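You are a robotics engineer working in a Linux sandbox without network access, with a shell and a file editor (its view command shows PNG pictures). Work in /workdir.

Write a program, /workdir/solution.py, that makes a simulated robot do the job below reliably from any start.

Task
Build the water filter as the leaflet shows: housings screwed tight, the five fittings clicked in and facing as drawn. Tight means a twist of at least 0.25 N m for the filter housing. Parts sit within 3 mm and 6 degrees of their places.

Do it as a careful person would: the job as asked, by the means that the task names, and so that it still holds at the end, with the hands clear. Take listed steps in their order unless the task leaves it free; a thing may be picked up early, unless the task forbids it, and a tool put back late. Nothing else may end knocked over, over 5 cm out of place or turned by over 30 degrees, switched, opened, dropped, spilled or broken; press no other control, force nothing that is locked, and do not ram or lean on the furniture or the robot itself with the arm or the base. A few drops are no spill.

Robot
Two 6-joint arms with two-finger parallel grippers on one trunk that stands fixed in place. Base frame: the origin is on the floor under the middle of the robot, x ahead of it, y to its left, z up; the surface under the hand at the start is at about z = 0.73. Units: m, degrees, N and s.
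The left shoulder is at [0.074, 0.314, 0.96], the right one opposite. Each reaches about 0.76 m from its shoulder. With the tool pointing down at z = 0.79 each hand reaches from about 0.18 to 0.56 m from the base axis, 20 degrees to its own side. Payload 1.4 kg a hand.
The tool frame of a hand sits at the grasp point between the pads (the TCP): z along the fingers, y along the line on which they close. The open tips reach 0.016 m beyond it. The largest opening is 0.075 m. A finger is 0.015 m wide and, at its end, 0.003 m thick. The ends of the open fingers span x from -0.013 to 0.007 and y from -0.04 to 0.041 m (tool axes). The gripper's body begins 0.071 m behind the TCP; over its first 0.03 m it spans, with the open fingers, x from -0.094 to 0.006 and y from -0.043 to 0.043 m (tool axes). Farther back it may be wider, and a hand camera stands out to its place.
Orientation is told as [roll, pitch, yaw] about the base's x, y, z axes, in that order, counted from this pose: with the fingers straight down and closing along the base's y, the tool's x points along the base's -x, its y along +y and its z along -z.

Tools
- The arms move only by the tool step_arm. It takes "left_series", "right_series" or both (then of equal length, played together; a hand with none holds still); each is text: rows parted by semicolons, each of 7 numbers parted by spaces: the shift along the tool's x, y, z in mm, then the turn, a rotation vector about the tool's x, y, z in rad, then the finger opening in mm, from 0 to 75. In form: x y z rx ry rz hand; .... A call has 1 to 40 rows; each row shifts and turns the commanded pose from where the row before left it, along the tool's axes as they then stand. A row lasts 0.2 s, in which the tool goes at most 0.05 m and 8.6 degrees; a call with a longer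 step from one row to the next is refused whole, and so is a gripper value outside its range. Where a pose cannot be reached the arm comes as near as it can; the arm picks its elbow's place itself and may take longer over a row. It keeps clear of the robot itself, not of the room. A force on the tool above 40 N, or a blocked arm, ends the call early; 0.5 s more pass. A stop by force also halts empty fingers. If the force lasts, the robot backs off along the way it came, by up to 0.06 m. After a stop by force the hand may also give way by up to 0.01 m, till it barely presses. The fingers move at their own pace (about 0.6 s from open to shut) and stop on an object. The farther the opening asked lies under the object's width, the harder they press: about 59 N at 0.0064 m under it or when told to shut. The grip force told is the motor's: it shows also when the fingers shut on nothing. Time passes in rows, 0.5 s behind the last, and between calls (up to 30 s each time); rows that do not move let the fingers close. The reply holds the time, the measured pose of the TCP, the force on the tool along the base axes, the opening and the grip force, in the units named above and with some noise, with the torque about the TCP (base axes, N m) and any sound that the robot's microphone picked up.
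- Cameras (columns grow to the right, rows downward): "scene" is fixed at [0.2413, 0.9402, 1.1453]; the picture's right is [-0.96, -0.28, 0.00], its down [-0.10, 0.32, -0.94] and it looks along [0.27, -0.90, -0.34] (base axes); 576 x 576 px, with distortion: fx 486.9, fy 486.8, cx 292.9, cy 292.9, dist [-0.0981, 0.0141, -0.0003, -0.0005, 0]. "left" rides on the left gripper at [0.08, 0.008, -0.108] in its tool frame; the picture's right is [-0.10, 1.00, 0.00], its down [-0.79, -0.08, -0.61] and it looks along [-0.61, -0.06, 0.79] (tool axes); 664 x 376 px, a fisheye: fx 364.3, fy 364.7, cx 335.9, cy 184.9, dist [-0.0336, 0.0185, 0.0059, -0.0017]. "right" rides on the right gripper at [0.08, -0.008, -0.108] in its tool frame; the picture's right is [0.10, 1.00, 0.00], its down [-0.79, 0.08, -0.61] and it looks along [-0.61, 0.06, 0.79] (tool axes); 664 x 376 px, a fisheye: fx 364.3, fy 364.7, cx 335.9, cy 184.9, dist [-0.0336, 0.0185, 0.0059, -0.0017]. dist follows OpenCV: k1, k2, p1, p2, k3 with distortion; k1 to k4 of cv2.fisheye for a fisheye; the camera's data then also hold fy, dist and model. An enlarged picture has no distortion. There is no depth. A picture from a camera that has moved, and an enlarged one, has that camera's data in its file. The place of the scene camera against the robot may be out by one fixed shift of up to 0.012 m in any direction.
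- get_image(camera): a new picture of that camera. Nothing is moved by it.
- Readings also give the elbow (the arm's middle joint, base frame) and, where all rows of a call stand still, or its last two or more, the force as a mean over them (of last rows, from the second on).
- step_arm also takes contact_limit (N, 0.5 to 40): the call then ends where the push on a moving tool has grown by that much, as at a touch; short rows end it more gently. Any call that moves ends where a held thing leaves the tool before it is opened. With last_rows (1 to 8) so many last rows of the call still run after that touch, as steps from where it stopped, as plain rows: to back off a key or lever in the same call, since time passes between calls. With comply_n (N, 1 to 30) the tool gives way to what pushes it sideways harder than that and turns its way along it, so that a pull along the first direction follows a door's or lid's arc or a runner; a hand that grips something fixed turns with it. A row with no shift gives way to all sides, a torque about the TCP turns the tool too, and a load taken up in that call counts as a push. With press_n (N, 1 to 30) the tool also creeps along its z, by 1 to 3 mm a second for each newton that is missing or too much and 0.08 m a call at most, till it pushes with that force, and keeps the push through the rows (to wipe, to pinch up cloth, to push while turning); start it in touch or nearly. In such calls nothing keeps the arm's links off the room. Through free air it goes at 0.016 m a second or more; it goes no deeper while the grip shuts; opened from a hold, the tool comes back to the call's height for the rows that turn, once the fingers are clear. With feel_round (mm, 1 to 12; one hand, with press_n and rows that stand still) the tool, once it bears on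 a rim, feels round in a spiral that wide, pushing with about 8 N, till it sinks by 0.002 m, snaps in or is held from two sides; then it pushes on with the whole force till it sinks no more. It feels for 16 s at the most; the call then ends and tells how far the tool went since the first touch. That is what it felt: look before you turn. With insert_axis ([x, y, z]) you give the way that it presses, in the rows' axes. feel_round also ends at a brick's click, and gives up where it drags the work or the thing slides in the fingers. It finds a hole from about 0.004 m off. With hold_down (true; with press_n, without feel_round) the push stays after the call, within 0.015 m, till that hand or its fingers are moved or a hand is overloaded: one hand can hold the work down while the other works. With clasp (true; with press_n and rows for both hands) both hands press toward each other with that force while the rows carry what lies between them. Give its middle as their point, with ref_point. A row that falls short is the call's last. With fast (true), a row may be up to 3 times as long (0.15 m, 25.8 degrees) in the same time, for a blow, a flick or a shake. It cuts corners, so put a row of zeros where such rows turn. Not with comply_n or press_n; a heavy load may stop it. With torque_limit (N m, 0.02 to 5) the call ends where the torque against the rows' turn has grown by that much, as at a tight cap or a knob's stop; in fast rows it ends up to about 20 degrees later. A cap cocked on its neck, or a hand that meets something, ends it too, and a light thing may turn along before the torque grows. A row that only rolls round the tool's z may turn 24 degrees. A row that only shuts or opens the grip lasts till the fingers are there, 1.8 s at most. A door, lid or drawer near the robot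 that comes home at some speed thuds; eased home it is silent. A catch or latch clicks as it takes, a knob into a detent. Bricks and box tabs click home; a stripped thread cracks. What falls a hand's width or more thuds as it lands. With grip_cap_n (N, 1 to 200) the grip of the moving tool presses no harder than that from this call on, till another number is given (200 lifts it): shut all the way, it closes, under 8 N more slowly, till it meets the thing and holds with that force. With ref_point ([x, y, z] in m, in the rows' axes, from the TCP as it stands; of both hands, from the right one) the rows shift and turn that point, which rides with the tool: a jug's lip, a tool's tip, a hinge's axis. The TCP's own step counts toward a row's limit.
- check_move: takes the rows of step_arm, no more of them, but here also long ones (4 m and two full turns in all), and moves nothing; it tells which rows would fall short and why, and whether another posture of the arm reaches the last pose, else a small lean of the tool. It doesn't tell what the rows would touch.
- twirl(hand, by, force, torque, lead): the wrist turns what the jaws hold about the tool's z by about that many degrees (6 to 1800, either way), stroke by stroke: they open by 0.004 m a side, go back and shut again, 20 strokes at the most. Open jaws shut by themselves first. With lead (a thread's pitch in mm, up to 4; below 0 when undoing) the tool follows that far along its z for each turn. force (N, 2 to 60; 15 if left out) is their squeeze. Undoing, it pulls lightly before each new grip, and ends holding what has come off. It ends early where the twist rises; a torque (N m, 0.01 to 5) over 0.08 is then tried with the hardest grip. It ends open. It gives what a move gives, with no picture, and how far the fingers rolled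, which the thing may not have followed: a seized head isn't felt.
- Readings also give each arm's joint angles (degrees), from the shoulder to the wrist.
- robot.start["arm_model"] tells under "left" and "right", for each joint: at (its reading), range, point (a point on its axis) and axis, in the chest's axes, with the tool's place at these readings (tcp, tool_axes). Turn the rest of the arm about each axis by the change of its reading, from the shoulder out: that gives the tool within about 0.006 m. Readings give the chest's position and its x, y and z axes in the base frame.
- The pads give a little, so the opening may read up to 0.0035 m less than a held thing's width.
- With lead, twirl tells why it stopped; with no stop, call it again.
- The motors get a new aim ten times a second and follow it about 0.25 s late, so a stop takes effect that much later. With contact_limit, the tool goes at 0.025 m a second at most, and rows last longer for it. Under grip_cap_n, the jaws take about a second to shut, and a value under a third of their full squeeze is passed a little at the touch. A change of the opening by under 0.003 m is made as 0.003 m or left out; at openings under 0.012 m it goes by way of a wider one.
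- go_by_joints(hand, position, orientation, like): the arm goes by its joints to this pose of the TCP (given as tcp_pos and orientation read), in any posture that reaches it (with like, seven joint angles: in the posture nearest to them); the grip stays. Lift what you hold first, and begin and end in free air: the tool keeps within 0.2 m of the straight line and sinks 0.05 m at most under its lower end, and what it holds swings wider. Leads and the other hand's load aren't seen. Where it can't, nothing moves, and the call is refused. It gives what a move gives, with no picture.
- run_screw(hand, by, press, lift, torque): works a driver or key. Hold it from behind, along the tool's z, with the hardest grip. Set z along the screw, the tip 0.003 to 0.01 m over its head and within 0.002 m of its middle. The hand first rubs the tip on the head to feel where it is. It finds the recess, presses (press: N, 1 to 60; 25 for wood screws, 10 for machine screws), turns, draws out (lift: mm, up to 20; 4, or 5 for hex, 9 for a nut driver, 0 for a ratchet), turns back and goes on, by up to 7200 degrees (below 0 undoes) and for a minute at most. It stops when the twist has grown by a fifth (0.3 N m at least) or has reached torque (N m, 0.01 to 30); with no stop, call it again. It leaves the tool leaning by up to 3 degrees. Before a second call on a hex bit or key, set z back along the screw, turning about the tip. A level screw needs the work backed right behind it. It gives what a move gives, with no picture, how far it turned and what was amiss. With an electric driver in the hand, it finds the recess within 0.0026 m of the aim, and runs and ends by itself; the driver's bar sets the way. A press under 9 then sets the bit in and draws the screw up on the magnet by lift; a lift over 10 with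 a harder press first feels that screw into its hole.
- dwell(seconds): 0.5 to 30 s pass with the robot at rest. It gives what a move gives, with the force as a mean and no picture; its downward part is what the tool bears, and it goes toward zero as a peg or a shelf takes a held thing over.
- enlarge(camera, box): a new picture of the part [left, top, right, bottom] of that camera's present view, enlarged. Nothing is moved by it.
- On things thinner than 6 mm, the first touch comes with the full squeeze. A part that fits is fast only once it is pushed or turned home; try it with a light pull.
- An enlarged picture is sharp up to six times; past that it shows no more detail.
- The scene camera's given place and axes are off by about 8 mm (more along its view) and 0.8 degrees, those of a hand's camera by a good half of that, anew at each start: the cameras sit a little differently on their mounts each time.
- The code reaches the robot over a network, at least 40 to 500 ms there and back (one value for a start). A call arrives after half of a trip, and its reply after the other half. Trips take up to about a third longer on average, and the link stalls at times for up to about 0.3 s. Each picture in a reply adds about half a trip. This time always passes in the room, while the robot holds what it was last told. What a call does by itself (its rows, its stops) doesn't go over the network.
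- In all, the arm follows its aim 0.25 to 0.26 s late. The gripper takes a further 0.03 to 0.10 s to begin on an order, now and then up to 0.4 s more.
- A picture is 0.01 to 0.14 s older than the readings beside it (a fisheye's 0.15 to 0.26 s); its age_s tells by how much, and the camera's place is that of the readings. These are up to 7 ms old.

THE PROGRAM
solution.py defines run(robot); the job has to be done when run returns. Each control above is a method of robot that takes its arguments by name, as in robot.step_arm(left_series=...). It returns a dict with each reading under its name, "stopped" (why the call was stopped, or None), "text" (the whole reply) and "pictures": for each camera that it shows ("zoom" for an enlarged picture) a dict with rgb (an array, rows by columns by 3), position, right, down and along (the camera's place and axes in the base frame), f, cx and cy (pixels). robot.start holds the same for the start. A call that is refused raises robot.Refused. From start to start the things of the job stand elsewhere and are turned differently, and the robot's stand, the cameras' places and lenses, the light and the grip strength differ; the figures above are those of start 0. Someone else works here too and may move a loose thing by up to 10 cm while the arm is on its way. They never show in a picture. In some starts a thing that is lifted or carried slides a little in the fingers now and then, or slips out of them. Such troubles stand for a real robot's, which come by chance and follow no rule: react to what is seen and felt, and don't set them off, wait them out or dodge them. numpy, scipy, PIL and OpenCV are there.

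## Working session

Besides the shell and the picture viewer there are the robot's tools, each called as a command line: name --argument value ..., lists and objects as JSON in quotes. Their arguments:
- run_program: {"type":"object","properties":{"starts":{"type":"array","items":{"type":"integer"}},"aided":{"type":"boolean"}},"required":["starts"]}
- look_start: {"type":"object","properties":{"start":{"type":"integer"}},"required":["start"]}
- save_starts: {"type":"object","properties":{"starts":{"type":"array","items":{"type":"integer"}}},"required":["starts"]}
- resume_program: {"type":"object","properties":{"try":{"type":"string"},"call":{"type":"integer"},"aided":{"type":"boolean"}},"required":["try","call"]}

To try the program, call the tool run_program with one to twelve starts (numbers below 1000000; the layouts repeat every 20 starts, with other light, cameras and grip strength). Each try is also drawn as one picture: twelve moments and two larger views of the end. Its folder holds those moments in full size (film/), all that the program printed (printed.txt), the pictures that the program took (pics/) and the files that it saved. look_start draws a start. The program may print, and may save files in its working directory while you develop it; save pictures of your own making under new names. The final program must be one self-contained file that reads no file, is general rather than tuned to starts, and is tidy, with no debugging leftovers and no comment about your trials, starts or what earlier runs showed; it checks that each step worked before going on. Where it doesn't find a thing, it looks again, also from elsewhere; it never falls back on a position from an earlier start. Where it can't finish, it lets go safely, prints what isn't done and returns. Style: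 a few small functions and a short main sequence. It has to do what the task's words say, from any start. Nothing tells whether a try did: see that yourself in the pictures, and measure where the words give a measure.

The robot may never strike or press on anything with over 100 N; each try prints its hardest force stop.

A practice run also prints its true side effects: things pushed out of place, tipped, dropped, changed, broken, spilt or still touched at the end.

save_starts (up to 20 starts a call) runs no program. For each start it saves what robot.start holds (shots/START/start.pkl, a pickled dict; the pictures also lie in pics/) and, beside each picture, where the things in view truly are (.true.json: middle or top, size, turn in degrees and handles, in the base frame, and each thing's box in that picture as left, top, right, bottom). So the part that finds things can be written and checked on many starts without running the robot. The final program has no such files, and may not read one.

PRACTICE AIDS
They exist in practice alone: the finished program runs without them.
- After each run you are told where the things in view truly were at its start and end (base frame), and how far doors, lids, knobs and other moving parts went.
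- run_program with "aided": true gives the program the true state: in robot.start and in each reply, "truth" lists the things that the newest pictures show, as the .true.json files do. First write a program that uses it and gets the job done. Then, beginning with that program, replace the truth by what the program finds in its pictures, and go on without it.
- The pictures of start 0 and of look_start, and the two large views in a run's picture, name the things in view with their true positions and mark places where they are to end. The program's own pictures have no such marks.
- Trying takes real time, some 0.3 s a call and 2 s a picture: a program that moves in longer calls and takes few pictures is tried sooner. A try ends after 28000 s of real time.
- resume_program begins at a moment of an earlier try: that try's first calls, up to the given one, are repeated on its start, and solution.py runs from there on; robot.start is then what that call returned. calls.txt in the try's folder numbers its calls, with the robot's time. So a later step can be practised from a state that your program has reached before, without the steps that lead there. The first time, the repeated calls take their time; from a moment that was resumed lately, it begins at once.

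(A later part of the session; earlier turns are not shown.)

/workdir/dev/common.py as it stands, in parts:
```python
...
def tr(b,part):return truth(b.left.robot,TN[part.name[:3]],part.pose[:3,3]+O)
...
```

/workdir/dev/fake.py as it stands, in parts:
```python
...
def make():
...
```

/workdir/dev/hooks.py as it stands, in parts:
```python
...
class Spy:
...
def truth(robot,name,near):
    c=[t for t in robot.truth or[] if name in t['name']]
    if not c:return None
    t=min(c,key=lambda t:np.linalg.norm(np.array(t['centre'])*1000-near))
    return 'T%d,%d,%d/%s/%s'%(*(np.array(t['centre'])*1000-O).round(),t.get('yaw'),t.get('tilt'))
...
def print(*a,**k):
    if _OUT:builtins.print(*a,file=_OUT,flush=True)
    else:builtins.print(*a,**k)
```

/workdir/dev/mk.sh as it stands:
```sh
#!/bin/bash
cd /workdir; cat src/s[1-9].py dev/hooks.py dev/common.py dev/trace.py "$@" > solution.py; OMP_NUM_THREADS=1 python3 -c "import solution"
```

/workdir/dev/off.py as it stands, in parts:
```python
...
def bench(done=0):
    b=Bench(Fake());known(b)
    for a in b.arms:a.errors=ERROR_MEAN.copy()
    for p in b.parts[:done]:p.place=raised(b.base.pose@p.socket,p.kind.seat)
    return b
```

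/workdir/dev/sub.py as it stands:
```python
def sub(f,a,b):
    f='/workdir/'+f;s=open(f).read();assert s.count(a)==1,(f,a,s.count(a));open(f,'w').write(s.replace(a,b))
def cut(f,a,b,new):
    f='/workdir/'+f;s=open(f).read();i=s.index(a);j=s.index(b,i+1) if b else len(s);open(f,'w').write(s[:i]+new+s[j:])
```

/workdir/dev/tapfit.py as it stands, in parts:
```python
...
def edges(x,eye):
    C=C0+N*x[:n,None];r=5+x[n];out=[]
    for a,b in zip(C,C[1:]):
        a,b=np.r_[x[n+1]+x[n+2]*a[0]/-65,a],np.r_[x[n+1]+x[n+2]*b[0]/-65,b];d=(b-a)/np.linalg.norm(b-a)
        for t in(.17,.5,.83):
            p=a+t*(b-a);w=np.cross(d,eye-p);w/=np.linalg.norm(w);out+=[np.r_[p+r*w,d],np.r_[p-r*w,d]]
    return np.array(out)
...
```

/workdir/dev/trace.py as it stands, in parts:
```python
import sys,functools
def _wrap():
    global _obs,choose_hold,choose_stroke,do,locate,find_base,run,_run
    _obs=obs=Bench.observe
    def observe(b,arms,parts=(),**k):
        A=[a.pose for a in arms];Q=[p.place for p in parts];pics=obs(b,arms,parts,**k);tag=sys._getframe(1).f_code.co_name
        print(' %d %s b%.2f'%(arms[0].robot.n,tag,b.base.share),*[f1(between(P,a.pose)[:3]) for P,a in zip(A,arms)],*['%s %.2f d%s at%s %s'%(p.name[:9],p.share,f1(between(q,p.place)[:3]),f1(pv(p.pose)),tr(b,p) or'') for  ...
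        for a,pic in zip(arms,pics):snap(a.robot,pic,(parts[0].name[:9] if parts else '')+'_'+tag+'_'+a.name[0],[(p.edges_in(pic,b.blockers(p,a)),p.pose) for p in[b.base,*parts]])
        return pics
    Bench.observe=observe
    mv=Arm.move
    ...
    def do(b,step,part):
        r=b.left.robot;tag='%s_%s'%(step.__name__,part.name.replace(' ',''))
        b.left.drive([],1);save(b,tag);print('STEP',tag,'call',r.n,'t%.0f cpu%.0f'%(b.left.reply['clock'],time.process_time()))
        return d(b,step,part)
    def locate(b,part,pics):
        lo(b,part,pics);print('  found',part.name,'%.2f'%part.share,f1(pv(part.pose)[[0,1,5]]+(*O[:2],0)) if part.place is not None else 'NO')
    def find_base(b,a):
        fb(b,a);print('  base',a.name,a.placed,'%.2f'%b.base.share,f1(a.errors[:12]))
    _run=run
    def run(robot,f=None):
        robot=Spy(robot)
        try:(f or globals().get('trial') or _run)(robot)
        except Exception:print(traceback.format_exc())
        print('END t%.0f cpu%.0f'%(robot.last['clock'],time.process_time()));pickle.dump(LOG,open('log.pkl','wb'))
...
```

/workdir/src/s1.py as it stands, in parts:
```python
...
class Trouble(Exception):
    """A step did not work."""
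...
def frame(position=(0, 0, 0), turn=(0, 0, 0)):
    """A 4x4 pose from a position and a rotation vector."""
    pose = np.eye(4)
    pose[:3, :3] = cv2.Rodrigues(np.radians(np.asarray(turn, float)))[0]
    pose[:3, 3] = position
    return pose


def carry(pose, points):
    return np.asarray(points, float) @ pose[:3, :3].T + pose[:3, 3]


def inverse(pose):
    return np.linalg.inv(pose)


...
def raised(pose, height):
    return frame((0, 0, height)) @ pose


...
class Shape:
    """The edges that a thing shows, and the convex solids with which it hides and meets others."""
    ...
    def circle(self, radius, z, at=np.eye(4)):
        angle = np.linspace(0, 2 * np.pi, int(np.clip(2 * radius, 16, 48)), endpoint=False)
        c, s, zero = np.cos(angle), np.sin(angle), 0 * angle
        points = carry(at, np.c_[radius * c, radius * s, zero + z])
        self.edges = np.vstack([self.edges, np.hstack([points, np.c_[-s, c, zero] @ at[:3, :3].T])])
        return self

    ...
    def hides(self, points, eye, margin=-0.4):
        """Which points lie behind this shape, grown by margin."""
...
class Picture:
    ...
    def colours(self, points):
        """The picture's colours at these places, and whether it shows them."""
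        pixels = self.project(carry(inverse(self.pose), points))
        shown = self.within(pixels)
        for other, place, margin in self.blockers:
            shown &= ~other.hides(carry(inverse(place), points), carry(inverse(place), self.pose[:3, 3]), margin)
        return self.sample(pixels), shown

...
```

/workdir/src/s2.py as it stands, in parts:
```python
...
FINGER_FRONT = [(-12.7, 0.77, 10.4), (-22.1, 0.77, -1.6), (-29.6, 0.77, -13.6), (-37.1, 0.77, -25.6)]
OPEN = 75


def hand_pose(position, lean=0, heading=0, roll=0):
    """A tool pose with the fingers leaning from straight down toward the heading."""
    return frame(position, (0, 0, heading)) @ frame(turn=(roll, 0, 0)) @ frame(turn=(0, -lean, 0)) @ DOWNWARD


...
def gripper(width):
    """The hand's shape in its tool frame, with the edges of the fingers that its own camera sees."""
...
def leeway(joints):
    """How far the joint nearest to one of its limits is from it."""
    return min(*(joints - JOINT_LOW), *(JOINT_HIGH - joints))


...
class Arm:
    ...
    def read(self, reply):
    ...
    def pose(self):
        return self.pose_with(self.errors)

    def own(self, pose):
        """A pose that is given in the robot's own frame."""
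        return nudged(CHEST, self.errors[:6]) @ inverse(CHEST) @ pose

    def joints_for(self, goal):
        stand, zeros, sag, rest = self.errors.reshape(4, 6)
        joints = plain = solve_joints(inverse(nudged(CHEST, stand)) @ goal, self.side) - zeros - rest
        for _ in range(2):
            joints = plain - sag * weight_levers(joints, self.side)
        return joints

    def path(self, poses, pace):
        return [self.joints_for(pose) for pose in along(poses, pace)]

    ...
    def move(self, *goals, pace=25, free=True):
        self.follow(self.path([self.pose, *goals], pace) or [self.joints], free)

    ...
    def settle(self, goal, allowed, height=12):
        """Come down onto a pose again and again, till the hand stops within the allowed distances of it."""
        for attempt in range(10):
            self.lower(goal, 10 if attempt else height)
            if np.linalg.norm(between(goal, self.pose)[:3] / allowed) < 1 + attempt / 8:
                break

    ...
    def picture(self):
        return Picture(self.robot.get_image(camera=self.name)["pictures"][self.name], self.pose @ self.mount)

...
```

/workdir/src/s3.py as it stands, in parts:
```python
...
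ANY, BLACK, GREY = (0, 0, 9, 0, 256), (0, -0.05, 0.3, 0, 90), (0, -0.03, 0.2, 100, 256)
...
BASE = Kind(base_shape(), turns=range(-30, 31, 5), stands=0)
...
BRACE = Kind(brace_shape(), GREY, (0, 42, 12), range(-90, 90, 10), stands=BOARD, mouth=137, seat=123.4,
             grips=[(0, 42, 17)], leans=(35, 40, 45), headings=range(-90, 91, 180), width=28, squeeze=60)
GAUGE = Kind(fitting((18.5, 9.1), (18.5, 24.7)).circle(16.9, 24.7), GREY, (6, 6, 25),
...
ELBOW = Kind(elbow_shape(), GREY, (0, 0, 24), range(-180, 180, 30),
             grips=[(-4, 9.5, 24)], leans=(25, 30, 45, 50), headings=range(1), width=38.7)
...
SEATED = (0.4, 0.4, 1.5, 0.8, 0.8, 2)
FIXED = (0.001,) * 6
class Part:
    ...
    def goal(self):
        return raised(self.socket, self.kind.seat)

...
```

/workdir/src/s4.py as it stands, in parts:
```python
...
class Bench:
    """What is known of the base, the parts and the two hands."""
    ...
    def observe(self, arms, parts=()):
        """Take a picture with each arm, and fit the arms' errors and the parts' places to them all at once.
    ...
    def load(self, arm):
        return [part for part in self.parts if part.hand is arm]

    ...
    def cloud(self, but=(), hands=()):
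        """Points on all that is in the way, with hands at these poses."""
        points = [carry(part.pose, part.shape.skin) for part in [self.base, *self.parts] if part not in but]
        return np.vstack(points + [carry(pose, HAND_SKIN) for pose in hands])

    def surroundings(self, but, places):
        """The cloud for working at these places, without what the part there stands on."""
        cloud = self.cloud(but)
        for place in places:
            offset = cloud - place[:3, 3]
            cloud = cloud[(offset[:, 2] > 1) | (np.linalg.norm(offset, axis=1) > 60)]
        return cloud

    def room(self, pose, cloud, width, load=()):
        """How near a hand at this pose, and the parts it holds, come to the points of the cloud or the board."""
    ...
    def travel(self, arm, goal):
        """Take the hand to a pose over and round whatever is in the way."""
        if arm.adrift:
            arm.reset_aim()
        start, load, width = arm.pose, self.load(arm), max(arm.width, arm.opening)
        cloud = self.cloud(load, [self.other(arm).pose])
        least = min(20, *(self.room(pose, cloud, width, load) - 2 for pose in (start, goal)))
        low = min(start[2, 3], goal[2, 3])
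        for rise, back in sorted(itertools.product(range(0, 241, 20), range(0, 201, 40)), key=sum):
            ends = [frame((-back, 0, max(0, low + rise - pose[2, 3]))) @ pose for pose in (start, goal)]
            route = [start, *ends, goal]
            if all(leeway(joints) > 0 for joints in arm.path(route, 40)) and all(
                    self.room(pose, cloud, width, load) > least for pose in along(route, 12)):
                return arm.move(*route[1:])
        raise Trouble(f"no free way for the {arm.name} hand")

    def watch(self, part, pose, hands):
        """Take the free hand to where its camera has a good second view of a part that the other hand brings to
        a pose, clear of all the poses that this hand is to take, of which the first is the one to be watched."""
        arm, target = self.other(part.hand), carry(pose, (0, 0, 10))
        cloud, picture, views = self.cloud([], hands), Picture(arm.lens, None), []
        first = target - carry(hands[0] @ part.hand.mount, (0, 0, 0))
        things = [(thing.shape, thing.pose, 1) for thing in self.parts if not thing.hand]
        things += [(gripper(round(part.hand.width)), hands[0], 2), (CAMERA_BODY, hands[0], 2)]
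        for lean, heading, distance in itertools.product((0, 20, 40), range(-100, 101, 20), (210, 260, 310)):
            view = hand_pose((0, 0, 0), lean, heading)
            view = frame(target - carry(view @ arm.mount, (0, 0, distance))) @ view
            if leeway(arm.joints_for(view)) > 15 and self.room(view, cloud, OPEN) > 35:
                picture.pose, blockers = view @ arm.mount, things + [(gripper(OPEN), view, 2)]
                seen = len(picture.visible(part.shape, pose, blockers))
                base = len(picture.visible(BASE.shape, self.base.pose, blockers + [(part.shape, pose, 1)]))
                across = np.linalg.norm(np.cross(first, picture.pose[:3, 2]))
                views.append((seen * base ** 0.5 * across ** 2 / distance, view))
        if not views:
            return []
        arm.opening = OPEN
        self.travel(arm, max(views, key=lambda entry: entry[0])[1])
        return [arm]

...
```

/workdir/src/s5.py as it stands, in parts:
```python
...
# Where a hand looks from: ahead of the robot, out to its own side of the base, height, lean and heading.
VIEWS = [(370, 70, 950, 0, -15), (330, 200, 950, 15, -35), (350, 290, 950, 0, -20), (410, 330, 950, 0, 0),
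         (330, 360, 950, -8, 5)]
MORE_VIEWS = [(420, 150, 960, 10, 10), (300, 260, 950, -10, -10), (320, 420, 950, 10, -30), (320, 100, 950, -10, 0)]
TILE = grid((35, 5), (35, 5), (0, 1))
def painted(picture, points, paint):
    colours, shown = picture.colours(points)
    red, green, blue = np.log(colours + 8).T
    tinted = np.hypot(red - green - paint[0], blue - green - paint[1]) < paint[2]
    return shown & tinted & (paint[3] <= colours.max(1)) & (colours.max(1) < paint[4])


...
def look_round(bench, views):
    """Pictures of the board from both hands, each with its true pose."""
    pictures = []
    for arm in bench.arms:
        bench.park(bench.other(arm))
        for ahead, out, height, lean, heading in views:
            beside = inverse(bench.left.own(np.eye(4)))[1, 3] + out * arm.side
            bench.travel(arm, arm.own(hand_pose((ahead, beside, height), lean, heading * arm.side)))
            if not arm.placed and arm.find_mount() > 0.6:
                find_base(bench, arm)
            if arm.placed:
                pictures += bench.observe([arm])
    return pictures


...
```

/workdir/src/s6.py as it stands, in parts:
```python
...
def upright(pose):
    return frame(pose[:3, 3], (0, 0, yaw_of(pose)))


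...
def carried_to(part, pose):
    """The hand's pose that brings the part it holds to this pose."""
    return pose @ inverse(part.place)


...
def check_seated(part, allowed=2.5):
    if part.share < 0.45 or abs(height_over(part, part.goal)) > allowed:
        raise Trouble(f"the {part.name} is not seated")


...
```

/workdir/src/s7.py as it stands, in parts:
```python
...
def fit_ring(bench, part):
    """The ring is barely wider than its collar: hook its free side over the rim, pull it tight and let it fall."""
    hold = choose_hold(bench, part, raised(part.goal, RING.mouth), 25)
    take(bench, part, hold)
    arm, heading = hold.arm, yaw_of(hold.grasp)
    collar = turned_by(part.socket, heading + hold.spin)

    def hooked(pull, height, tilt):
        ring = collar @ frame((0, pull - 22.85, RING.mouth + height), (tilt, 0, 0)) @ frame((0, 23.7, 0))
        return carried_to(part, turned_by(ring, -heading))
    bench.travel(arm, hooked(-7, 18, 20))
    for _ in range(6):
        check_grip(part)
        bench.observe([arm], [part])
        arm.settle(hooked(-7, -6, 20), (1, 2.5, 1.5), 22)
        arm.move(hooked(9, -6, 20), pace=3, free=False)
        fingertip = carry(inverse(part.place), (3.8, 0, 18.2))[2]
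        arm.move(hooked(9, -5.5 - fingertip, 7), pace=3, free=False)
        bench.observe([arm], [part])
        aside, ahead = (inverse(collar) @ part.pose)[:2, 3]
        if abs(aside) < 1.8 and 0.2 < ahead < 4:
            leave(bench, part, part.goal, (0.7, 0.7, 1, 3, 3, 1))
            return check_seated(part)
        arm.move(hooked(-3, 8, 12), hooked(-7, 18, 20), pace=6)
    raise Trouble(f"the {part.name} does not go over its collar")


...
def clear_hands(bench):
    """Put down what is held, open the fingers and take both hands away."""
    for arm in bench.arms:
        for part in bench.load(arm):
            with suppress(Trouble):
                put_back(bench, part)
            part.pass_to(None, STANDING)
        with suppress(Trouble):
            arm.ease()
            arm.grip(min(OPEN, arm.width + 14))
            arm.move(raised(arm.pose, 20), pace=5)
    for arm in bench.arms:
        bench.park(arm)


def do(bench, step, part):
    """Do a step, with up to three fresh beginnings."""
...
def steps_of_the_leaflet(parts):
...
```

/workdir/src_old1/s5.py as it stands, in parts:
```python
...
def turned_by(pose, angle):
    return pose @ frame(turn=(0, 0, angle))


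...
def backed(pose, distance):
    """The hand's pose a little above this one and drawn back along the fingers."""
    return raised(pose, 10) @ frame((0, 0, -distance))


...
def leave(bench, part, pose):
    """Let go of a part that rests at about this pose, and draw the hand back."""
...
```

```bash
cd /workdir; export OMP_NUM_THREADS=1; python3 - <<'E'
import sys;sys.path.insert(0,'dev')
from sub import *
sub('src/s3.py',"grips=[(0, 42, 17)], leans=(35, 40, 45), headings=range(-90, 91, 180)","grips=[(-42, 0, 17)], leans=(35, 40, 45), headings=range(-90, 91, 180)")
sub('src/s5.py',"VIEWS = [(370, 70, 950, 0, -15),","VIEWS = [(370, 70, 950, 7, -15),")
sub('src/s5.py',"(320, 100, 950, -10, 0)]","(320, 100, 950, 0, 0)]")
sub('src/s5.py',"""            bench.travel(arm, arm.own(hand_pose((ahead, beside, height), lean, heading * arm.side)))
""","""            with suppress(Trouble):
                bench.travel(arm, arm.own(hand_pose((ahead, beside, height), lean, heading * arm.side)))
""")
sub('src/s4.py',"""        low = min(start[2, 3], goal[2, 3])
""","""        spare = min(4, *(leeway(arm.joints_for(pose)) - 1 for pose in (start, goal)))
        low = min(start[2, 3], goal[2, 3])
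""")
sub('src/s4.py',"if all(leeway(joints) > 0 for","if all(leeway(joints) > max(0, spare) for")
sub('src/s7.py',"""            leave(bench, part, part.goal, (0.7, 0.7, 1, 3, 3, 1))
            return check_seated(part)
        arm.move(hooked(-3, 8, 12), hooked(-7, 18, 20), pace=6)
    raise Trouble(f"the {part.name} does not go over its collar")
""","""            leave(bench, part, part.goal, FIXED)
            return press_ring(bench, part, arm, collar)
        arm.move(hooked(-3, 8, 12), hooked(-7, 18, 20), pace=6)
    raise Trouble(f"the {part.name} does not go over its collar")


def ring_is_down(part, picture):
    foot = carry(part.goal, Shape().circle(27.8, 2).edges[:, :3])
    foot = foot[picture.colours(foot)[1] & ~BASE.shape.hides(foot, picture.pose[:3, 3], 1)]
    return len(foot) > 12 and painted(picture, foot, BLACK).mean() > 0.9


def press_ring(bench, part, arm, collar):
    \"\"\"A falling ring may wedge at a slant: press it down with the fingers astride the collar.\"\"\"
    arm.opening = 50.5
    for turn in (0, 0, 25, -25):
        astride = turned_by(collar, turn) @ hand_pose((0, 0, 0), 32) @ frame(-FINGERTIP)
        arm.settle(raised(astride, 22), (2.5, 1.2, 3), 14)
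        arm.move(raised(astride, 3), pace=3, free=False)
        arm.move(raised(astride, 22), backed(raised(astride, 12)), pace=6)
        if ring_is_down(part, *bench.observe([arm])):
            return
    raise Trouble(f"the {part.name} is not seated")
""")
sub('src/s7.py',"carry(inverse(part.place), (3.8, 0, 18.2))[2]","carry(inverse(part.place), FINGERTIP)[2]")
sub('src/s2.py',"OPEN = 75\n","FINGERTIP = np.array([3.8, 0, 18.2])\nOPEN = 75\n")
open('dev/common.py','a').write('''def auto(robot):
    import glob,re
    c=[]
    for f in glob.glob('/workdir/runs/*/out.txt'):
        for tag,t in re.findall(r'STEP (\\S+) call \\d+ t(\\d+)',open(f).read()):
            if abs(int(t)-robot.start['clock'])<2.5:
                p=f.split('/')[-2]+'/state_%s.pkl'%tag;st=pickle.load(open('/workdir/runs/'+p,'rb'))
                c.append((sum(np.abs(d['joints']-np.delete(robot.start[d['name']+'_joint angles'],2)).sum() for d in st['arms']),p,tag))
    e,p,tag=min(c);print('RESUME',p,'%.1f'%e);b=Bench(robot);P=load(b,p)
    steps=steps_of_the_leaflet(P);k=['%s_%s'%(s.__name__,q.name.replace(' ','')) for s,q in steps].index(tag)
    return b,P,steps[k:]
def carry_on(robot):
    b,P,steps=auto(robot)
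    for s,p in steps[:globals().get('NSTEPS')]:
        try:do(b,s,p)
        except Trouble as t:print('GAVE UP',t);clear_hands(b)
    clear_hands(b)
''')
sub('dev/trace.py',"globals().get('trial') or _run)","(globals().get('trial') or carry_on if robot.start['clock']>1 else _run))")
sub('dev/trace.py',"    _run=run\n","""    rd=ring_is_down
    def ring_is_down(part,pic):
        r=rd(part,pic);print('    down',r,tr(None,part) if 0 else truth(SPY[0],'sealing',part.pose[:3,3]+O));return r
    _run=run
""")
sub('dev/trace.py',"global _obs,","global ring_is_down,_obs,")
sub('dev/trace.py',"robot=Spy(robot)\n","robot=Spy(robot);SPY[:]=[robot]\n")
sub('dev/trace.py',"import sys,functools\n","import sys,functools\nSPY=[]\n")
E
dev/mk.sh; cat > /tmp/a.py <<'E'
import sys;sys.path.insert(0,'/workdir');sys.path.insert(0,'/workdir/dev')
from fake import *
import json,glob
from PIL import Image
def getpic(d,n,side):
    f=sorted(glob.glob(d+'/pics/*_%s.png'%side));
    return f
print(open('runs/038_start14/calls.txt').read()[:300]);print(sorted(os.listdir('runs/038_start14/pics'))[30:70:2])
E
python3 /tmp/a.py; time python3 dev/fake.py 15 2>&1 | cut -c1-200
```

```text
1 0.9 s go_by_joints
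2 1.9 s step_arm
3 7.3 s step_arm
4 7.5 s get_image
5 8.2 s get_image
6 12.5 s get_image
7 15.8 s step_arm
8 16.0 s get_image
9 18.7 s step_arm
10 18.8 s get_image
11 21.5 s step_arm
12 21.6 s get_image
13 24.1 s step_arm
14 24.3 s get_image
15 25.4 s go_by_joints
16 26.4 s step
['033_right.json', '036_right.json', '042_left.json', '050_left.json', '052_left.json', '058_left.json', '063_left.json', '066_left.json', '078_left.json', '080_left.json', '087_left.json', '091_left.json', '095_left.json', '103_left.json', '106_left.json', '115_left.json', '120_left.json', '124_left.json', '130_left.json', '133_left.json']
fit_brace HOLD brace left z 17 lean 45 head -90 spin 0 mark -17.6
  eye [-138.9 -10.7 190.1]
   ok t52 cpu 1
fit_fitting HOLD drain left z 19 lean 45 head -50 spin 0 mark -6.4
  eye [-170.2 -118.5 67.3]
   ok t105 cpu 3
fit_fitting HOLD valve right z 24 lean 35 head -0 spin 0 mark -6.2
  eye [-122.3 94.4 67.9]
   ok t155 cpu 2
fit_fitting HOLD gauge left z 24 lean 50 head -60 spin 0 mark -11.2
  eye [-170.3 -58.6 67.3]
   ok t209 cpu 3
fit_fitting HOLD elbow right z 24 lean 45 head -0 spin 60 mark -32.8
  eye [-122.3 276.5 68.0]
HOLD elbow left z 24 lean 45 head -0 spin 0 mark -13.2
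   ok t298 cpu 2
fit_fitting HOLD tap right z 46 lean 45 head -0 spin 0 mark -4.2
  eye NONE
   ok t343 cpu 2
real	0m12.057s
user	0m11.986s
sys	0m0.061s
```

```bash
cd /workdir; export OMP_NUM_THREADS=1; cat > /tmp/a.py <<'E'
import sys;sys.path.insert(0,'/workdir');sys.path.insert(0,'/workdir/dev')
from fake import *
import json,glob
from PIL import Image
d='runs/038_start14'
fs=sorted(glob.glob(d+'/pics/*_left.png')+glob.glob(d+'/pics/*_right.png'),key=lambda f:int(f.split('/')[-1][:3]))
fs=[f for f in fs if '/000' not in f]
calls=[int(l.split()[0]) for l in open(d+'/calls.txt') if 'get_image' in l];print(len(fs),len(calls))
F=dict(zip(calls,fs))
r,b,P=make()
for n,st,name in((48,'fit_ring_ring2','ring 3'),(71,'fit_ring_ring1','ring 2'),(95,'fit_on_peg_sedimentcartridge','ring 1')):
    P=load(b,'038_start14/state_%s.pkl'%st);a=b.left
    data=dict(a.lens,rgb=np.array(Image.open(F[n]).convert('RGB')));j=json.load(open(F[n][:-3]+'json'));data.update({k:j[k] for k in('f','fy','cx','cy','dist') if k in j})
    pic=Picture(data,a.pose@a.mount);pic.blockers=[(gripper(20),a.pose,2)];part=P[name]
    foot = carry(part.goal, Shape().circle(27.8, 2).edges[:, :3]);foot = foot[pic.colours(foot)[1] & ~BASE.shape.hides(foot, pic.pose[:3, 3], 1)]
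    print(len(foot),painted(pic,foot,BLACK).mean(),pic.colours(foot)[0].max(1).astype(int))
# elbow room
r,b,P=make()
for s,p in steps_of_the_leaflet(P)[:-2]:p.place=p.goal;p.spread=SEATED
part=P['elbow'];goal=part.goal;start=upright(part.pose);cloud=b.surroundings([part],[start,goal])
for arm in b.arms:
  for lean in(25,35,45,55):
    g=lambda h:frame(turn=(0,0,h))@hand_pose(ELBOW.grips[0],lean)
    print(arm.name,lean,'take %.0f/%.0f'%(leeway(arm.joints_for(start@g(0))),b.room(start@g(0),cloud,55)),*['%d:%.0f/%.0f'%(h,leeway(arm.joints_for(goal@g(h))),min(b.room(raised(goal,z)@g(h),cloud,55) for z in(0,17,35))) for h in range(-30,91,15)])
E
python3 /tmp/a.py
```

```text
98 98
30 0.3 [ 29  30  33  53  85  97  98 101 105  96  94 101 101 106 108 110 107 108 117 120 126 121 123 119 121 115  65  39  37  37]
30 0.23333333333333334 [ 22  30  31  38  72  92  85  91 102 101 100 102 106 113 110 114 116 120 127 133 135 139 140 137 139 135 136 131 113  38]
29 1.0 [21 20 21 21 22 20 17 23 23 24 25 22 23 23 22 21 19 15 15 14 18 23 22 26 32 32 20 18 18]
left 25 take -16/34 -30:69/5 -15:71/4 0:70/0 15:67/0 30:61/10 45:53/14 60:39/15 75:22/12 90:5/5
left 35 take -16/39 -30:61/16 -15:59/20 0:59/17 15:62/12 30:61/10 45:54/12 60:35/18 75:17/14 90:-1/6
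left 45 take -16/39 -30:50/16 -15:48/20 0:49/20 15:53/15 30:53/9 45:46/11 60:31/16 75:10/15 90:-8/7
left 55 take -16/14 -30:41/16 -15:39/20 0:40/20 15:44/15 30:44/8 45:36/7 60:26/11 75:2/-0 90:-17/-8
right 25 take 39/34 -30:-16/5 -15:-16/4 0:-16/0 15:-16/0 30:-16/10 45:-16/14 60:-16/15 75:-16/12 90:-16/5
right 35 take 28/39 -30:-16/16 -15:-16/20 0:-16/17 15:-16/12 30:-16/10 45:-16/12 60:-16/18 75:-16/14 90:-16/6
right 45 take 19/39 -30:-16/16 -15:-16/20 0:-16/20 15:3/15 30:20/9 45:27/11 60:27/16 75:21/15 90:2/7
right 55 take 10/14 -30:-16/16 -15:-16/20 0:-5/20 15:27/15 30:39/8 45:44/7 60:44/11 75:39/-0 90:25/-8
```

```bash
cd /workdir; export OMP_NUM_THREADS=1; python3 - <<'E'
import sys;sys.path.insert(0,'dev')
from sub import *
cut('src/s7.py',"def ring_is_down","def press_ring",'''def ring_is_down(part, picture):
    """Whether the picture is dark all round the collar's foot."""
    def brightness(radius):
        points = carry(part.goal, Shape().circle(radius, 2).edges[:, :3])
        colours, shown = picture.colours(points)
        return colours[shown & ~BASE.shape.hides(points, picture.pose[:3, 3], 1)].max(1)
    foot, beside = brightness(27.8), brightness(37)
    return min(len(foot), len(beside)) > 12 and np.mean(foot < 0.35 * np.median(beside)) > 0.9


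''')
E
dev/mk.sh; cat > /tmp/a.py <<'E'
import sys;sys.path.insert(0,'/workdir');sys.path.insert(0,'/workdir/dev')
from fake import *
r,b,P=make()
for s,p in steps_of_the_leaflet(P)[:-1]:p.place=p.goal;p.spread=SEATED
part=P['tap'];part.hand=b.right;part.place=inverse(hand_pose((-10,0,46),45));goal=part.goal
mouth=raised(goal,14);hands=[carried_to(part,raised(mouth,z)) for z in(8,11,22)]+[carried_to(part,goal)];hands.append(backed(hands[-1]))
b.right.joints=b.right.joints_for(hands[2]);cloud=b.cloud([],hands);arm=b.left;target=carry(raised(mouth,8),(0,0,10))
for lean in(0,20,40):
  for dist in(210,260,310,360):
    o=[]
    for h in range(-100,1,20):
        view=hand_pose((0,0,0),lean,h);view=frame(target-carry(view@arm.mount,(0,0,dist)))@view
        o.append('%d:%.0f/%.0f'%(h,leeway(arm.joints_for(view)),b.room(view,cloud,OPEN)))
    print(lean,dist,*o)
E
python3 /tmp/a.py
```

```text
0 210 -100:-16/-43 -80:-16/-41 -60:-16/-43 -40:-16/-41 -20:-16/-42 0:-16/-39
0 260 -100:-16/-22 -80:-16/-25 -60:-16/-35 -40:-16/-39 -20:-16/-41 0:-16/-42
0 310 -100:-16/2 -80:-16/-4 -60:-16/-15 -40:-16/-27 -20:-16/-39 0:-16/-41
0 360 -100:-16/24 -80:-17/17 -60:-18/2 -40:-18/-12 -20:-18/-22 0:-18/-24
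20 210 -100:-16/-35 -80:23/-35 -60:36/-38 -40:40/-43 -20:37/-40 0:26/-39
20 260 -100:-8/-8 -80:31/-6 -60:42/-14 -40:46/-27 -20:43/-43 0:33/-42
20 310 -100:-16/-2 -80:28/24 -60:41/9 -40:46/-7 -20:42/-32 0:31/-41
20 360 -100:-16/1 -80:24/35 -60:38/32 -40:43/11 -20:39/-20 0:27/-23
40 210 -100:27/-15 -80:56/-13 -60:71/-21 -40:68/-32 -20:71/-42 0:57/-40
40 260 -100:27/-15 -80:55/12 -60:62/8 -40:55/-5 -20:61/-31 0:55/-43
40 310 -100:23/-16 -80:53/17 -60:53/25 -40:44/15 -20:51/-11 0:53/-31
40 360 -100:14/-7 -80:51/31 -60:45/47 -40:34/36 -20:42/13 0:51/-0
```

```bash
cd /workdir; export OMP_NUM_THREADS=1; sed -i 's/(210, 260, 310)):/(210, 260, 310, 360)):/' src/s4.py; dev/mk.sh; python3 dev/fake.py 20 2>&1 | cut -c1-200
```

```text
fit_fitting HOLD tap right z 46 lean 45 head -0 spin 0 mark -4.2
  eye [-65.3 69.1 151.4]
   ok t52 cpu 2
```

run_program --starts '[15,17,18,19,9,4]' --aided true

```text
start 15: the program ran to its end; ended at 3132 s after 1346 calls; force stops 0; side effects: none; picture: runs/039_start15/film.png
truly, at the start (base frame, m): sealing ring middle [0.395, 0.267, 0.755], turned -90.0 degrees; sediment cartridge middle [0.595, 0.345, 0.796], turned -90.0 degrees; centring cap middle [0.495, 0.265, 0.752], turned -90.0 degrees; sealing ring middle [0.395, 0.345, 0.755], turned -90.0 degrees; carbon cartridge middle [0.595, 0.425, 0.796], turned -90.0 degrees; centring cap middle [0.495, 0.345, 0.752], turned -90.0 degrees; sealing ring middle [0.395, 0.423, 0.755], turned -90.0 degrees; resin cartridge middle [0.595, 0.265, 0.796], turned -90.0 degrees; centring cap middle [0.495, 0.425, 0.752], turned -90.0 degrees; top brace middle [0.38, 0.055, 0.751], turned -90.0 degrees; filter housing middle [0.595, -0.155, 0.811], turned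 -90.0 degrees; filter housing middle [0.595, -0.24, 0.811], turned -90.0 degrees; filter housing middle [0.595, -0.325, 0.811], turned -90.0 degrees; inlet elbow middle [0.385, -0.32, 0.77], turned -90.0 degrees; pressure gauge middle [0.385, -0.265, 0.766], turned -90.0 degrees; drain stopper middle [0.385, -0.14, 0.763], turned -90.0 degrees
truly, at the end (base frame, m): sealing ring middle [0.567, 0.14, 0.777], turned -126.0 degrees; sealing ring middle [0.566, 0.055, 0.777], turned -123.0 degrees; sealing ring middle [0.566, -0.03, 0.777], turned -134.0 degrees; top brace middle [0.566, 0.054, 0.904], turned -90.0 degrees; filter housing middle [0.567, 0.055, 0.846], turned -19.0 degrees; filter housing middle [0.566, -0.03, 0.846], turned -89.0 degrees; filter housing middle [0.567, 0.14, 0.846], turned -50.0 degrees; inlet elbow middle [0.487, 0.187, 0.784], turned -88.0 degrees; pressure gauge middle [0.487, 0.115, 0.78], turned -92.0 degrees; drain stopper middle [0.487, 0.055, 0.777], turned -91.0 degrees; valve knob middle [0.486, -0.005, 0.78], turned -91.0 degrees; swan-neck spout middle [0.584, -0.145, 0.754], turned 73.0 degrees

start 17: the program ran to its end; ended at 167 s after 54 calls; force stops 0; side effects: none; picture: runs/039_start17/film.png
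truly, at the start (base frame, m): sealing ring middle [0.395, 0.267, 0.755], turned -90.0 degrees; sediment cartridge middle [0.595, 0.345, 0.796], turned -90.0 degrees; centring cap middle [0.495, 0.265, 0.752], turned -90.0 degrees; sealing ring middle [0.395, 0.345, 0.755], turned -90.0 degrees; carbon cartridge middle [0.595, 0.425, 0.796], turned -90.0 degrees; centring cap middle [0.495, 0.345, 0.752], turned -90.0 degrees; sealing ring middle [0.395, 0.423, 0.755], turned -90.0 degrees; resin cartridge middle [0.595, 0.265, 0.796], turned -90.0 degrees; centring cap middle [0.495, 0.425, 0.752], turned -90.0 degrees; top brace middle [0.38, 0.055, 0.751], turned -90.0 degrees; filter housing middle [0.595, -0.155, 0.811], turned -90.0 degrees; filter housing middle [0.595, -0.24, 0.811], turned -90.0 degrees; filter housing middle [0.595, -0.325, 0.811], turned -90.0 degrees; inlet elbow middle [0.385, -0.32, 0.77], turned -90.0 degrees; pressure gauge middle [0.385, -0.265, 0.766], turned -90.0 degrees; drain stopper middle [0.385, -0.14, 0.763], turned -90.0 degrees
truly, at the end (base frame, m): sealing ring middle [0.395, 0.267, 0.755], turned -90.0 degrees; sediment cartridge middle [0.595, 0.345, 0.796], turned -90.0 degrees; centring cap middle [0.495, 0.265, 0.752], turned -90.0 degrees; sealing ring middle [0.395, 0.345, 0.755], turned -90.0 degrees; carbon cartridge middle [0.595, 0.425, 0.796], turned -90.0 degrees; centring cap middle [0.495, 0.345, 0.752], turned -90.0 degrees; sealing ring middle [0.395, 0.423, 0.755], turned -90.0 degrees; resin cartridge middle [0.595, 0.265, 0.796], turned -90.0 degrees; centring cap middle [0.495, 0.425, 0.752], turned -90.0 degrees; top brace middle [0.38, 0.055, 0.751], turned -90.0 degrees; filter housing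 middle [0.595, -0.155, 0.811], turned -90.0 degrees; filter housing middle [0.595, -0.24, 0.811], turned -90.0 degrees; filter housing middle [0.595, -0.325, 0.811], turned -90.0 degrees; inlet elbow middle [0.385, -0.32, 0.77], turned -90.0 degrees; pressure gauge middle [0.385, -0.265, 0.766], turned -90.0 degrees; drain stopper middle [0.385, -0.14, 0.763], turned -90.0 degrees

start 18: the program ran to its end; ended at 2624 s after 1057 calls; force stops 0; side effects: none; picture: runs/039_start18/film.png
truly, at the start (base frame, m): sealing ring middle [0.395, 0.267, 0.755], turned -90.0 degrees; sediment cartridge middle [0.595, 0.345, 0.796], turned -90.0 degrees; centring cap middle [0.495, 0.265, 0.752], turned -90.0 degrees; sealing ring middle [0.395, 0.345, 0.755], turned -90.0 degrees; carbon cartridge middle [0.595, 0.425, 0.796], turned -90.0 degrees; centring cap middle [0.495, 0.345, 0.752], turned -90.0 degrees; sealing ring middle [0.395, 0.423, 0.755], turned -90.0 degrees; resin cartridge middle [0.595, 0.265, 0.796], turned -90.0 degrees; centring cap middle [0.495, 0.425, 0.752], turned -90.0 degrees; top brace middle [0.38, 0.055, 0.751], turned -90.0 degrees; filter housing middle [0.595, -0.155, 0.811], turned -90.0 degrees; filter housing middle [0.595, -0.24, 0.811], turned -90.0 degrees; filter housing middle [0.595, -0.325, 0.811], turned -90.0 degrees; inlet elbow middle [0.385, -0.32, 0.77], turned -90.0 degrees; pressure gauge middle [0.385, -0.265, 0.766], turned -90.0 degrees; drain stopper middle [0.385, -0.14, 0.763], turned -90.0 degrees
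truly, at the end (base frame, m): sealing ring middle [0.567, 0.139, 0.777], turned -123.0 degrees; sealing ring middle [0.566, 0.055, 0.777], turned -113.0 degrees; sealing ring middle [0.566, -0.03, 0.777], turned -122.0 degrees; top brace middle [0.567, 0.055, 0.904], turned -90.0 degrees; filter housing middle [0.567, 0.054, 0.846], turned -10.0 degrees; filter housing middle [0.566, -0.031, 0.846], turned -101.0 degrees; filter housing middle [0.568, 0.139, 0.846], turned -40.0 degrees; inlet elbow middle [0.488, 0.187, 0.784], turned -92.0 degrees; pressure gauge middle [0.488, 0.115, 0.78], turned -92.0 degrees; drain stopper middle [0.487, 0.055, 0.777], turned -91.0 degrees; valve knob middle [0.486, -0.005, 0.78], turned -91.0 degrees; swan-neck spout middle [0.503, -0.233, 0.754], turned -92.0 degrees

start 19: the program ran to its end; ended at 2114 s after 869 calls; force stops 0; side effects: none; picture: runs/039_start19/film.png
truly, at the start (base frame, m): sealing ring middle [0.395, 0.267, 0.755], turned -90.0 degrees; sediment cartridge middle [0.595, 0.345, 0.796], turned -90.0 degrees; centring cap middle [0.495, 0.265, 0.752], turned -90.0 degrees; sealing ring middle [0.395, 0.345, 0.755], turned -90.0 degrees; carbon cartridge middle [0.595, 0.425, 0.796], turned -90.0 degrees; centring cap middle [0.495, 0.345, 0.752], turned -90.0 degrees; sealing ring middle [0.395, 0.423, 0.755], turned -90.0 degrees; resin cartridge middle [0.595, 0.265, 0.796], turned -90.0 degrees; centring cap middle [0.495, 0.425, 0.752], turned -90.0 degrees; top brace middle [0.38, 0.055, 0.751], turned -90.0 degrees; filter housing middle [0.595, -0.155, 0.811], turned -90.0 degrees; filter housing middle [0.595, -0.24, 0.811], turned -90.0 degrees; filter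 housing middle [0.595, -0.325, 0.811], turned -90.0 degrees; inlet elbow middle [0.385, -0.32, 0.77], turned -90.0 degrees; pressure gauge middle [0.385, -0.265, 0.766], turned -90.0 degrees; drain stopper middle [0.385, -0.14, 0.763], turned -90.0 degrees
truly, at the end (base frame, m): sealing ring middle [0.567, 0.14, 0.777], turned -123.0 degrees; sealing ring middle [0.567, 0.055, 0.777], turned -122.0 degrees; sealing ring middle [0.567, -0.03, 0.777], turned -125.0 degrees; top brace middle [0.568, 0.056, 0.904], turned -90.0 degrees; filter housing middle [0.567, 0.055, 0.846], turned -11.0 degrees; filter housing middle [0.567, -0.03, 0.846], turned -100.0 degrees; filter housing middle [0.567, 0.14, 0.846], turned -37.0 degrees; inlet elbow middle [0.488, 0.186, 0.784], turned -92.0 degrees; pressure gauge middle [0.487, 0.115, 0.78], turned -91.0 degrees; drain stopper middle [0.487, 0.055, 0.777], turned -89.0 degrees; valve knob middle [0.487, -0.005, 0.78], turned -90.0 degrees; swan-neck spout middle [0.492, -0.096, 0.84], turned -81.0 degrees

start 9: the program ran to its end; ended at 473 s after 200 calls; force stops 0; side effects: none; picture: runs/039_start9/film.png
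truly, at the start (base frame, m): sealing ring middle [0.395, 0.267, 0.755], turned -90.0 degrees; sediment cartridge middle [0.595, 0.345, 0.796], turned -90.0 degrees; centring cap middle [0.495, 0.265, 0.752], turned -90.0 degrees; sealing ring middle [0.395, 0.345, 0.755], turned -90.0 degrees; carbon cartridge middle [0.595, 0.425, 0.796], turned -90.0 degrees; centring cap middle [0.495, 0.345, 0.752], turned -90.0 degrees; sealing ring middle [0.395, 0.423, 0.755], turned -90.0 degrees; resin cartridge middle [0.595, 0.265, 0.796], turned -90.0 degrees; centring cap middle [0.495, 0.425, 0.752], turned -90.0 degrees; top brace middle [0.38, 0.055, 0.751], turned -90.0 degrees; filter housing middle [0.595, -0.155, 0.811], turned -90.0 degrees; filter housing middle [0.595, -0.24, 0.811], turned -90.0 degrees; filter housing middle [0.595, -0.325, 0.811], turned -90.0 degrees; inlet elbow middle [0.385, -0.32, 0.77], turned -90.0 degrees; pressure gauge middle [0.385, -0.265, 0.766], turned -90.0 degrees; drain stopper middle [0.385, -0.14, 0.763], turned -90.0 degrees
truly, at the end (base frame, m): sealing ring middle [0.567, 0.141, 0.777], turned -112.0 degrees; sediment cartridge middle [0.595, 0.345, 0.796], turned -90.0 degrees; centring cap middle [0.495, 0.265, 0.752], turned -90.0 degrees; sealing ring middle [0.567, 0.055, 0.777], turned -121.0 degrees; carbon cartridge middle [0.595, 0.425, 0.796], turned -90.0 degrees; centring cap middle [0.495, 0.345, 0.752], turned -90.0 degrees; sealing ring middle [0.394, 0.422, 0.755], turned -105.0 degrees; resin cartridge middle [0.595, 0.265, 0.796], turned -90.0 degrees; centring cap middle [0.495, 0.425, 0.752], turned -90.0 degrees; top brace middle [0.38, 0.055, 0.751], turned -90.0 degrees; filter housing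 middle [0.595, -0.155, 0.811], turned -90.0 degrees; filter housing middle [0.595, -0.24, 0.811], turned -90.0 degrees; filter housing middle [0.595, -0.325, 0.811], turned -90.0 degrees; inlet elbow middle [0.385, -0.32, 0.77], turned -90.0 degrees; pressure gauge middle [0.385, -0.265, 0.766], turned -90.0 degrees; drain stopper middle [0.385, -0.14, 0.763], turned -90.0 degrees

start 4: the program ran to its end; ended at 1970 s after 856 calls; force stops 0; side effects: none; picture: runs/039_start4/film.png
truly, at the start (base frame, m): sealing ring middle [0.395, 0.267, 0.755], turned -90.0 degrees; sediment cartridge middle [0.595, 0.345, 0.796], turned -90.0 degrees; centring cap middle [0.495, 0.265, 0.752], turned -90.0 degrees; sealing ring middle [0.395, 0.345, 0.755], turned -90.0 degrees; carbon cartridge middle [0.595, 0.425, 0.796], turned -90.0 degrees; centring cap middle [0.495, 0.345, 0.752], turned -90.0 degrees; sealing ring middle [0.395, 0.423, 0.755], turned -90.0 degrees; resin cartridge middle [0.595, 0.265, 0.796], turned -90.0 degrees; centring cap middle [0.495, 0.425, 0.752], turned -90.0 degrees; top brace middle [0.38, 0.055, 0.751], turned -90.0 degrees; filter housing middle [0.595, -0.155, 0.811], turned -90.0 degrees; filter housing middle [0.595, -0.24, 0.811], turned -90.0 degrees; filter housing middle [0.595, -0.325, 0.811], turned -90.0 degrees; inlet elbow middle [0.385, -0.32, 0.77], turned -90.0 degrees; pressure gauge middle [0.385, -0.265, 0.766], turned -90.0 degrees; drain stopper middle [0.385, -0.14, 0.763], turned -90.0 degrees
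truly, at the end (base frame, m): sealing ring middle [0.567, 0.14, 0.777], turned -123.0 degrees; sealing ring middle [0.567, 0.055, 0.777], turned -123.0 degrees; sealing ring middle [0.567, -0.03, 0.777], turned -122.0 degrees; top brace middle [0.567, 0.055, 0.904], turned -90.0 degrees; filter housing middle [0.567, 0.055, 0.846], turned -20.0 degrees; filter housing middle [0.566, -0.03, 0.846], turned -99.0 degrees; filter housing middle [0.567, 0.14, 0.846], turned -39.0 degrees; inlet elbow middle [0.487, 0.187, 0.784], turned -90.0 degrees; pressure gauge middle [0.487, 0.115, 0.78], turned -94.0 degrees; drain stopper middle [0.487, 0.055, 0.777], turned -90.0 degrees; valve knob middle [0.487, -0.005, 0.78], turned -89.0 degrees; swan-neck spout middle [0.492, -0.096, 0.84], turned -78.0 degrees
```

```bash
cd /workdir; for d in runs/039*; do echo $d; grep -E '^(Trying|Given|END|The filter|Traceback|  #)|Error' $d/out.txt | cut -c1-150; done
```

```text
runs/039_start15
  # 732  snap []
  # 766  snap []
  # 803  snap []
Trying again: the elbow does not go in.
Trying again: the elbow does not go in.
  # 1238  snap []
  # 1260 stopped in row 7 (right hand): the held thing left the tool; the comma  []
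Trying again: the right arm was held up (stopped in row 7 (right hand): the held thing left the tool; the commanded pose is now the measured one).
Trying again: the tap is not where it was.
Given up: not found: tap. Not fitted: tap.
END t3132 cpu346
runs/039_start17
Given up: not found: cap 3, tap. Not fitted: housing 1, housing 2, housing 3, cap 1, cap 2, cap 3, resin cartridge, carbon cartridge, sediment cartrid
END t167 cpu160
runs/039_start18
  # 691  snap []
  # 728  snap []
  # 761  snap []
Trying again: the elbow does not go in.
  # 956  snap []
  # 977 stopped in row 6 (right hand): the held thing left the tool; the comma  []
Trying again: the right arm was held up (stopped in row 6 (right hand): the held thing left the tool; the commanded pose is now the measured one).
Trying again: the tap is not where it was.
Given up: not found: tap. Not fitted: tap.
END t2624 cpu315
runs/039_start19
  # 700  snap []
  # 735  snap []
  # 767  snap []
  # 816  snap []
  # 855  snap []
The filter is built.
END t2114 cpu188
runs/039_start4
  # 683  snap []
  # 718  snap []
  # 752  snap []
  # 802  snap []
  # 842  snap []
The filter is built.
END t1970 cpu188
runs/039_start9
Trying again: no free way for the left hand.
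Trying again: no free way for the left hand.
Trying again: no free way for the left hand.
Given up: no free way for the left hand. Not fitted: ring 1, sediment cartridge, carbon cartridge, resin cartridge, cap 3, cap 2, cap 1, housing 1, ho
END t473 cpu107
```

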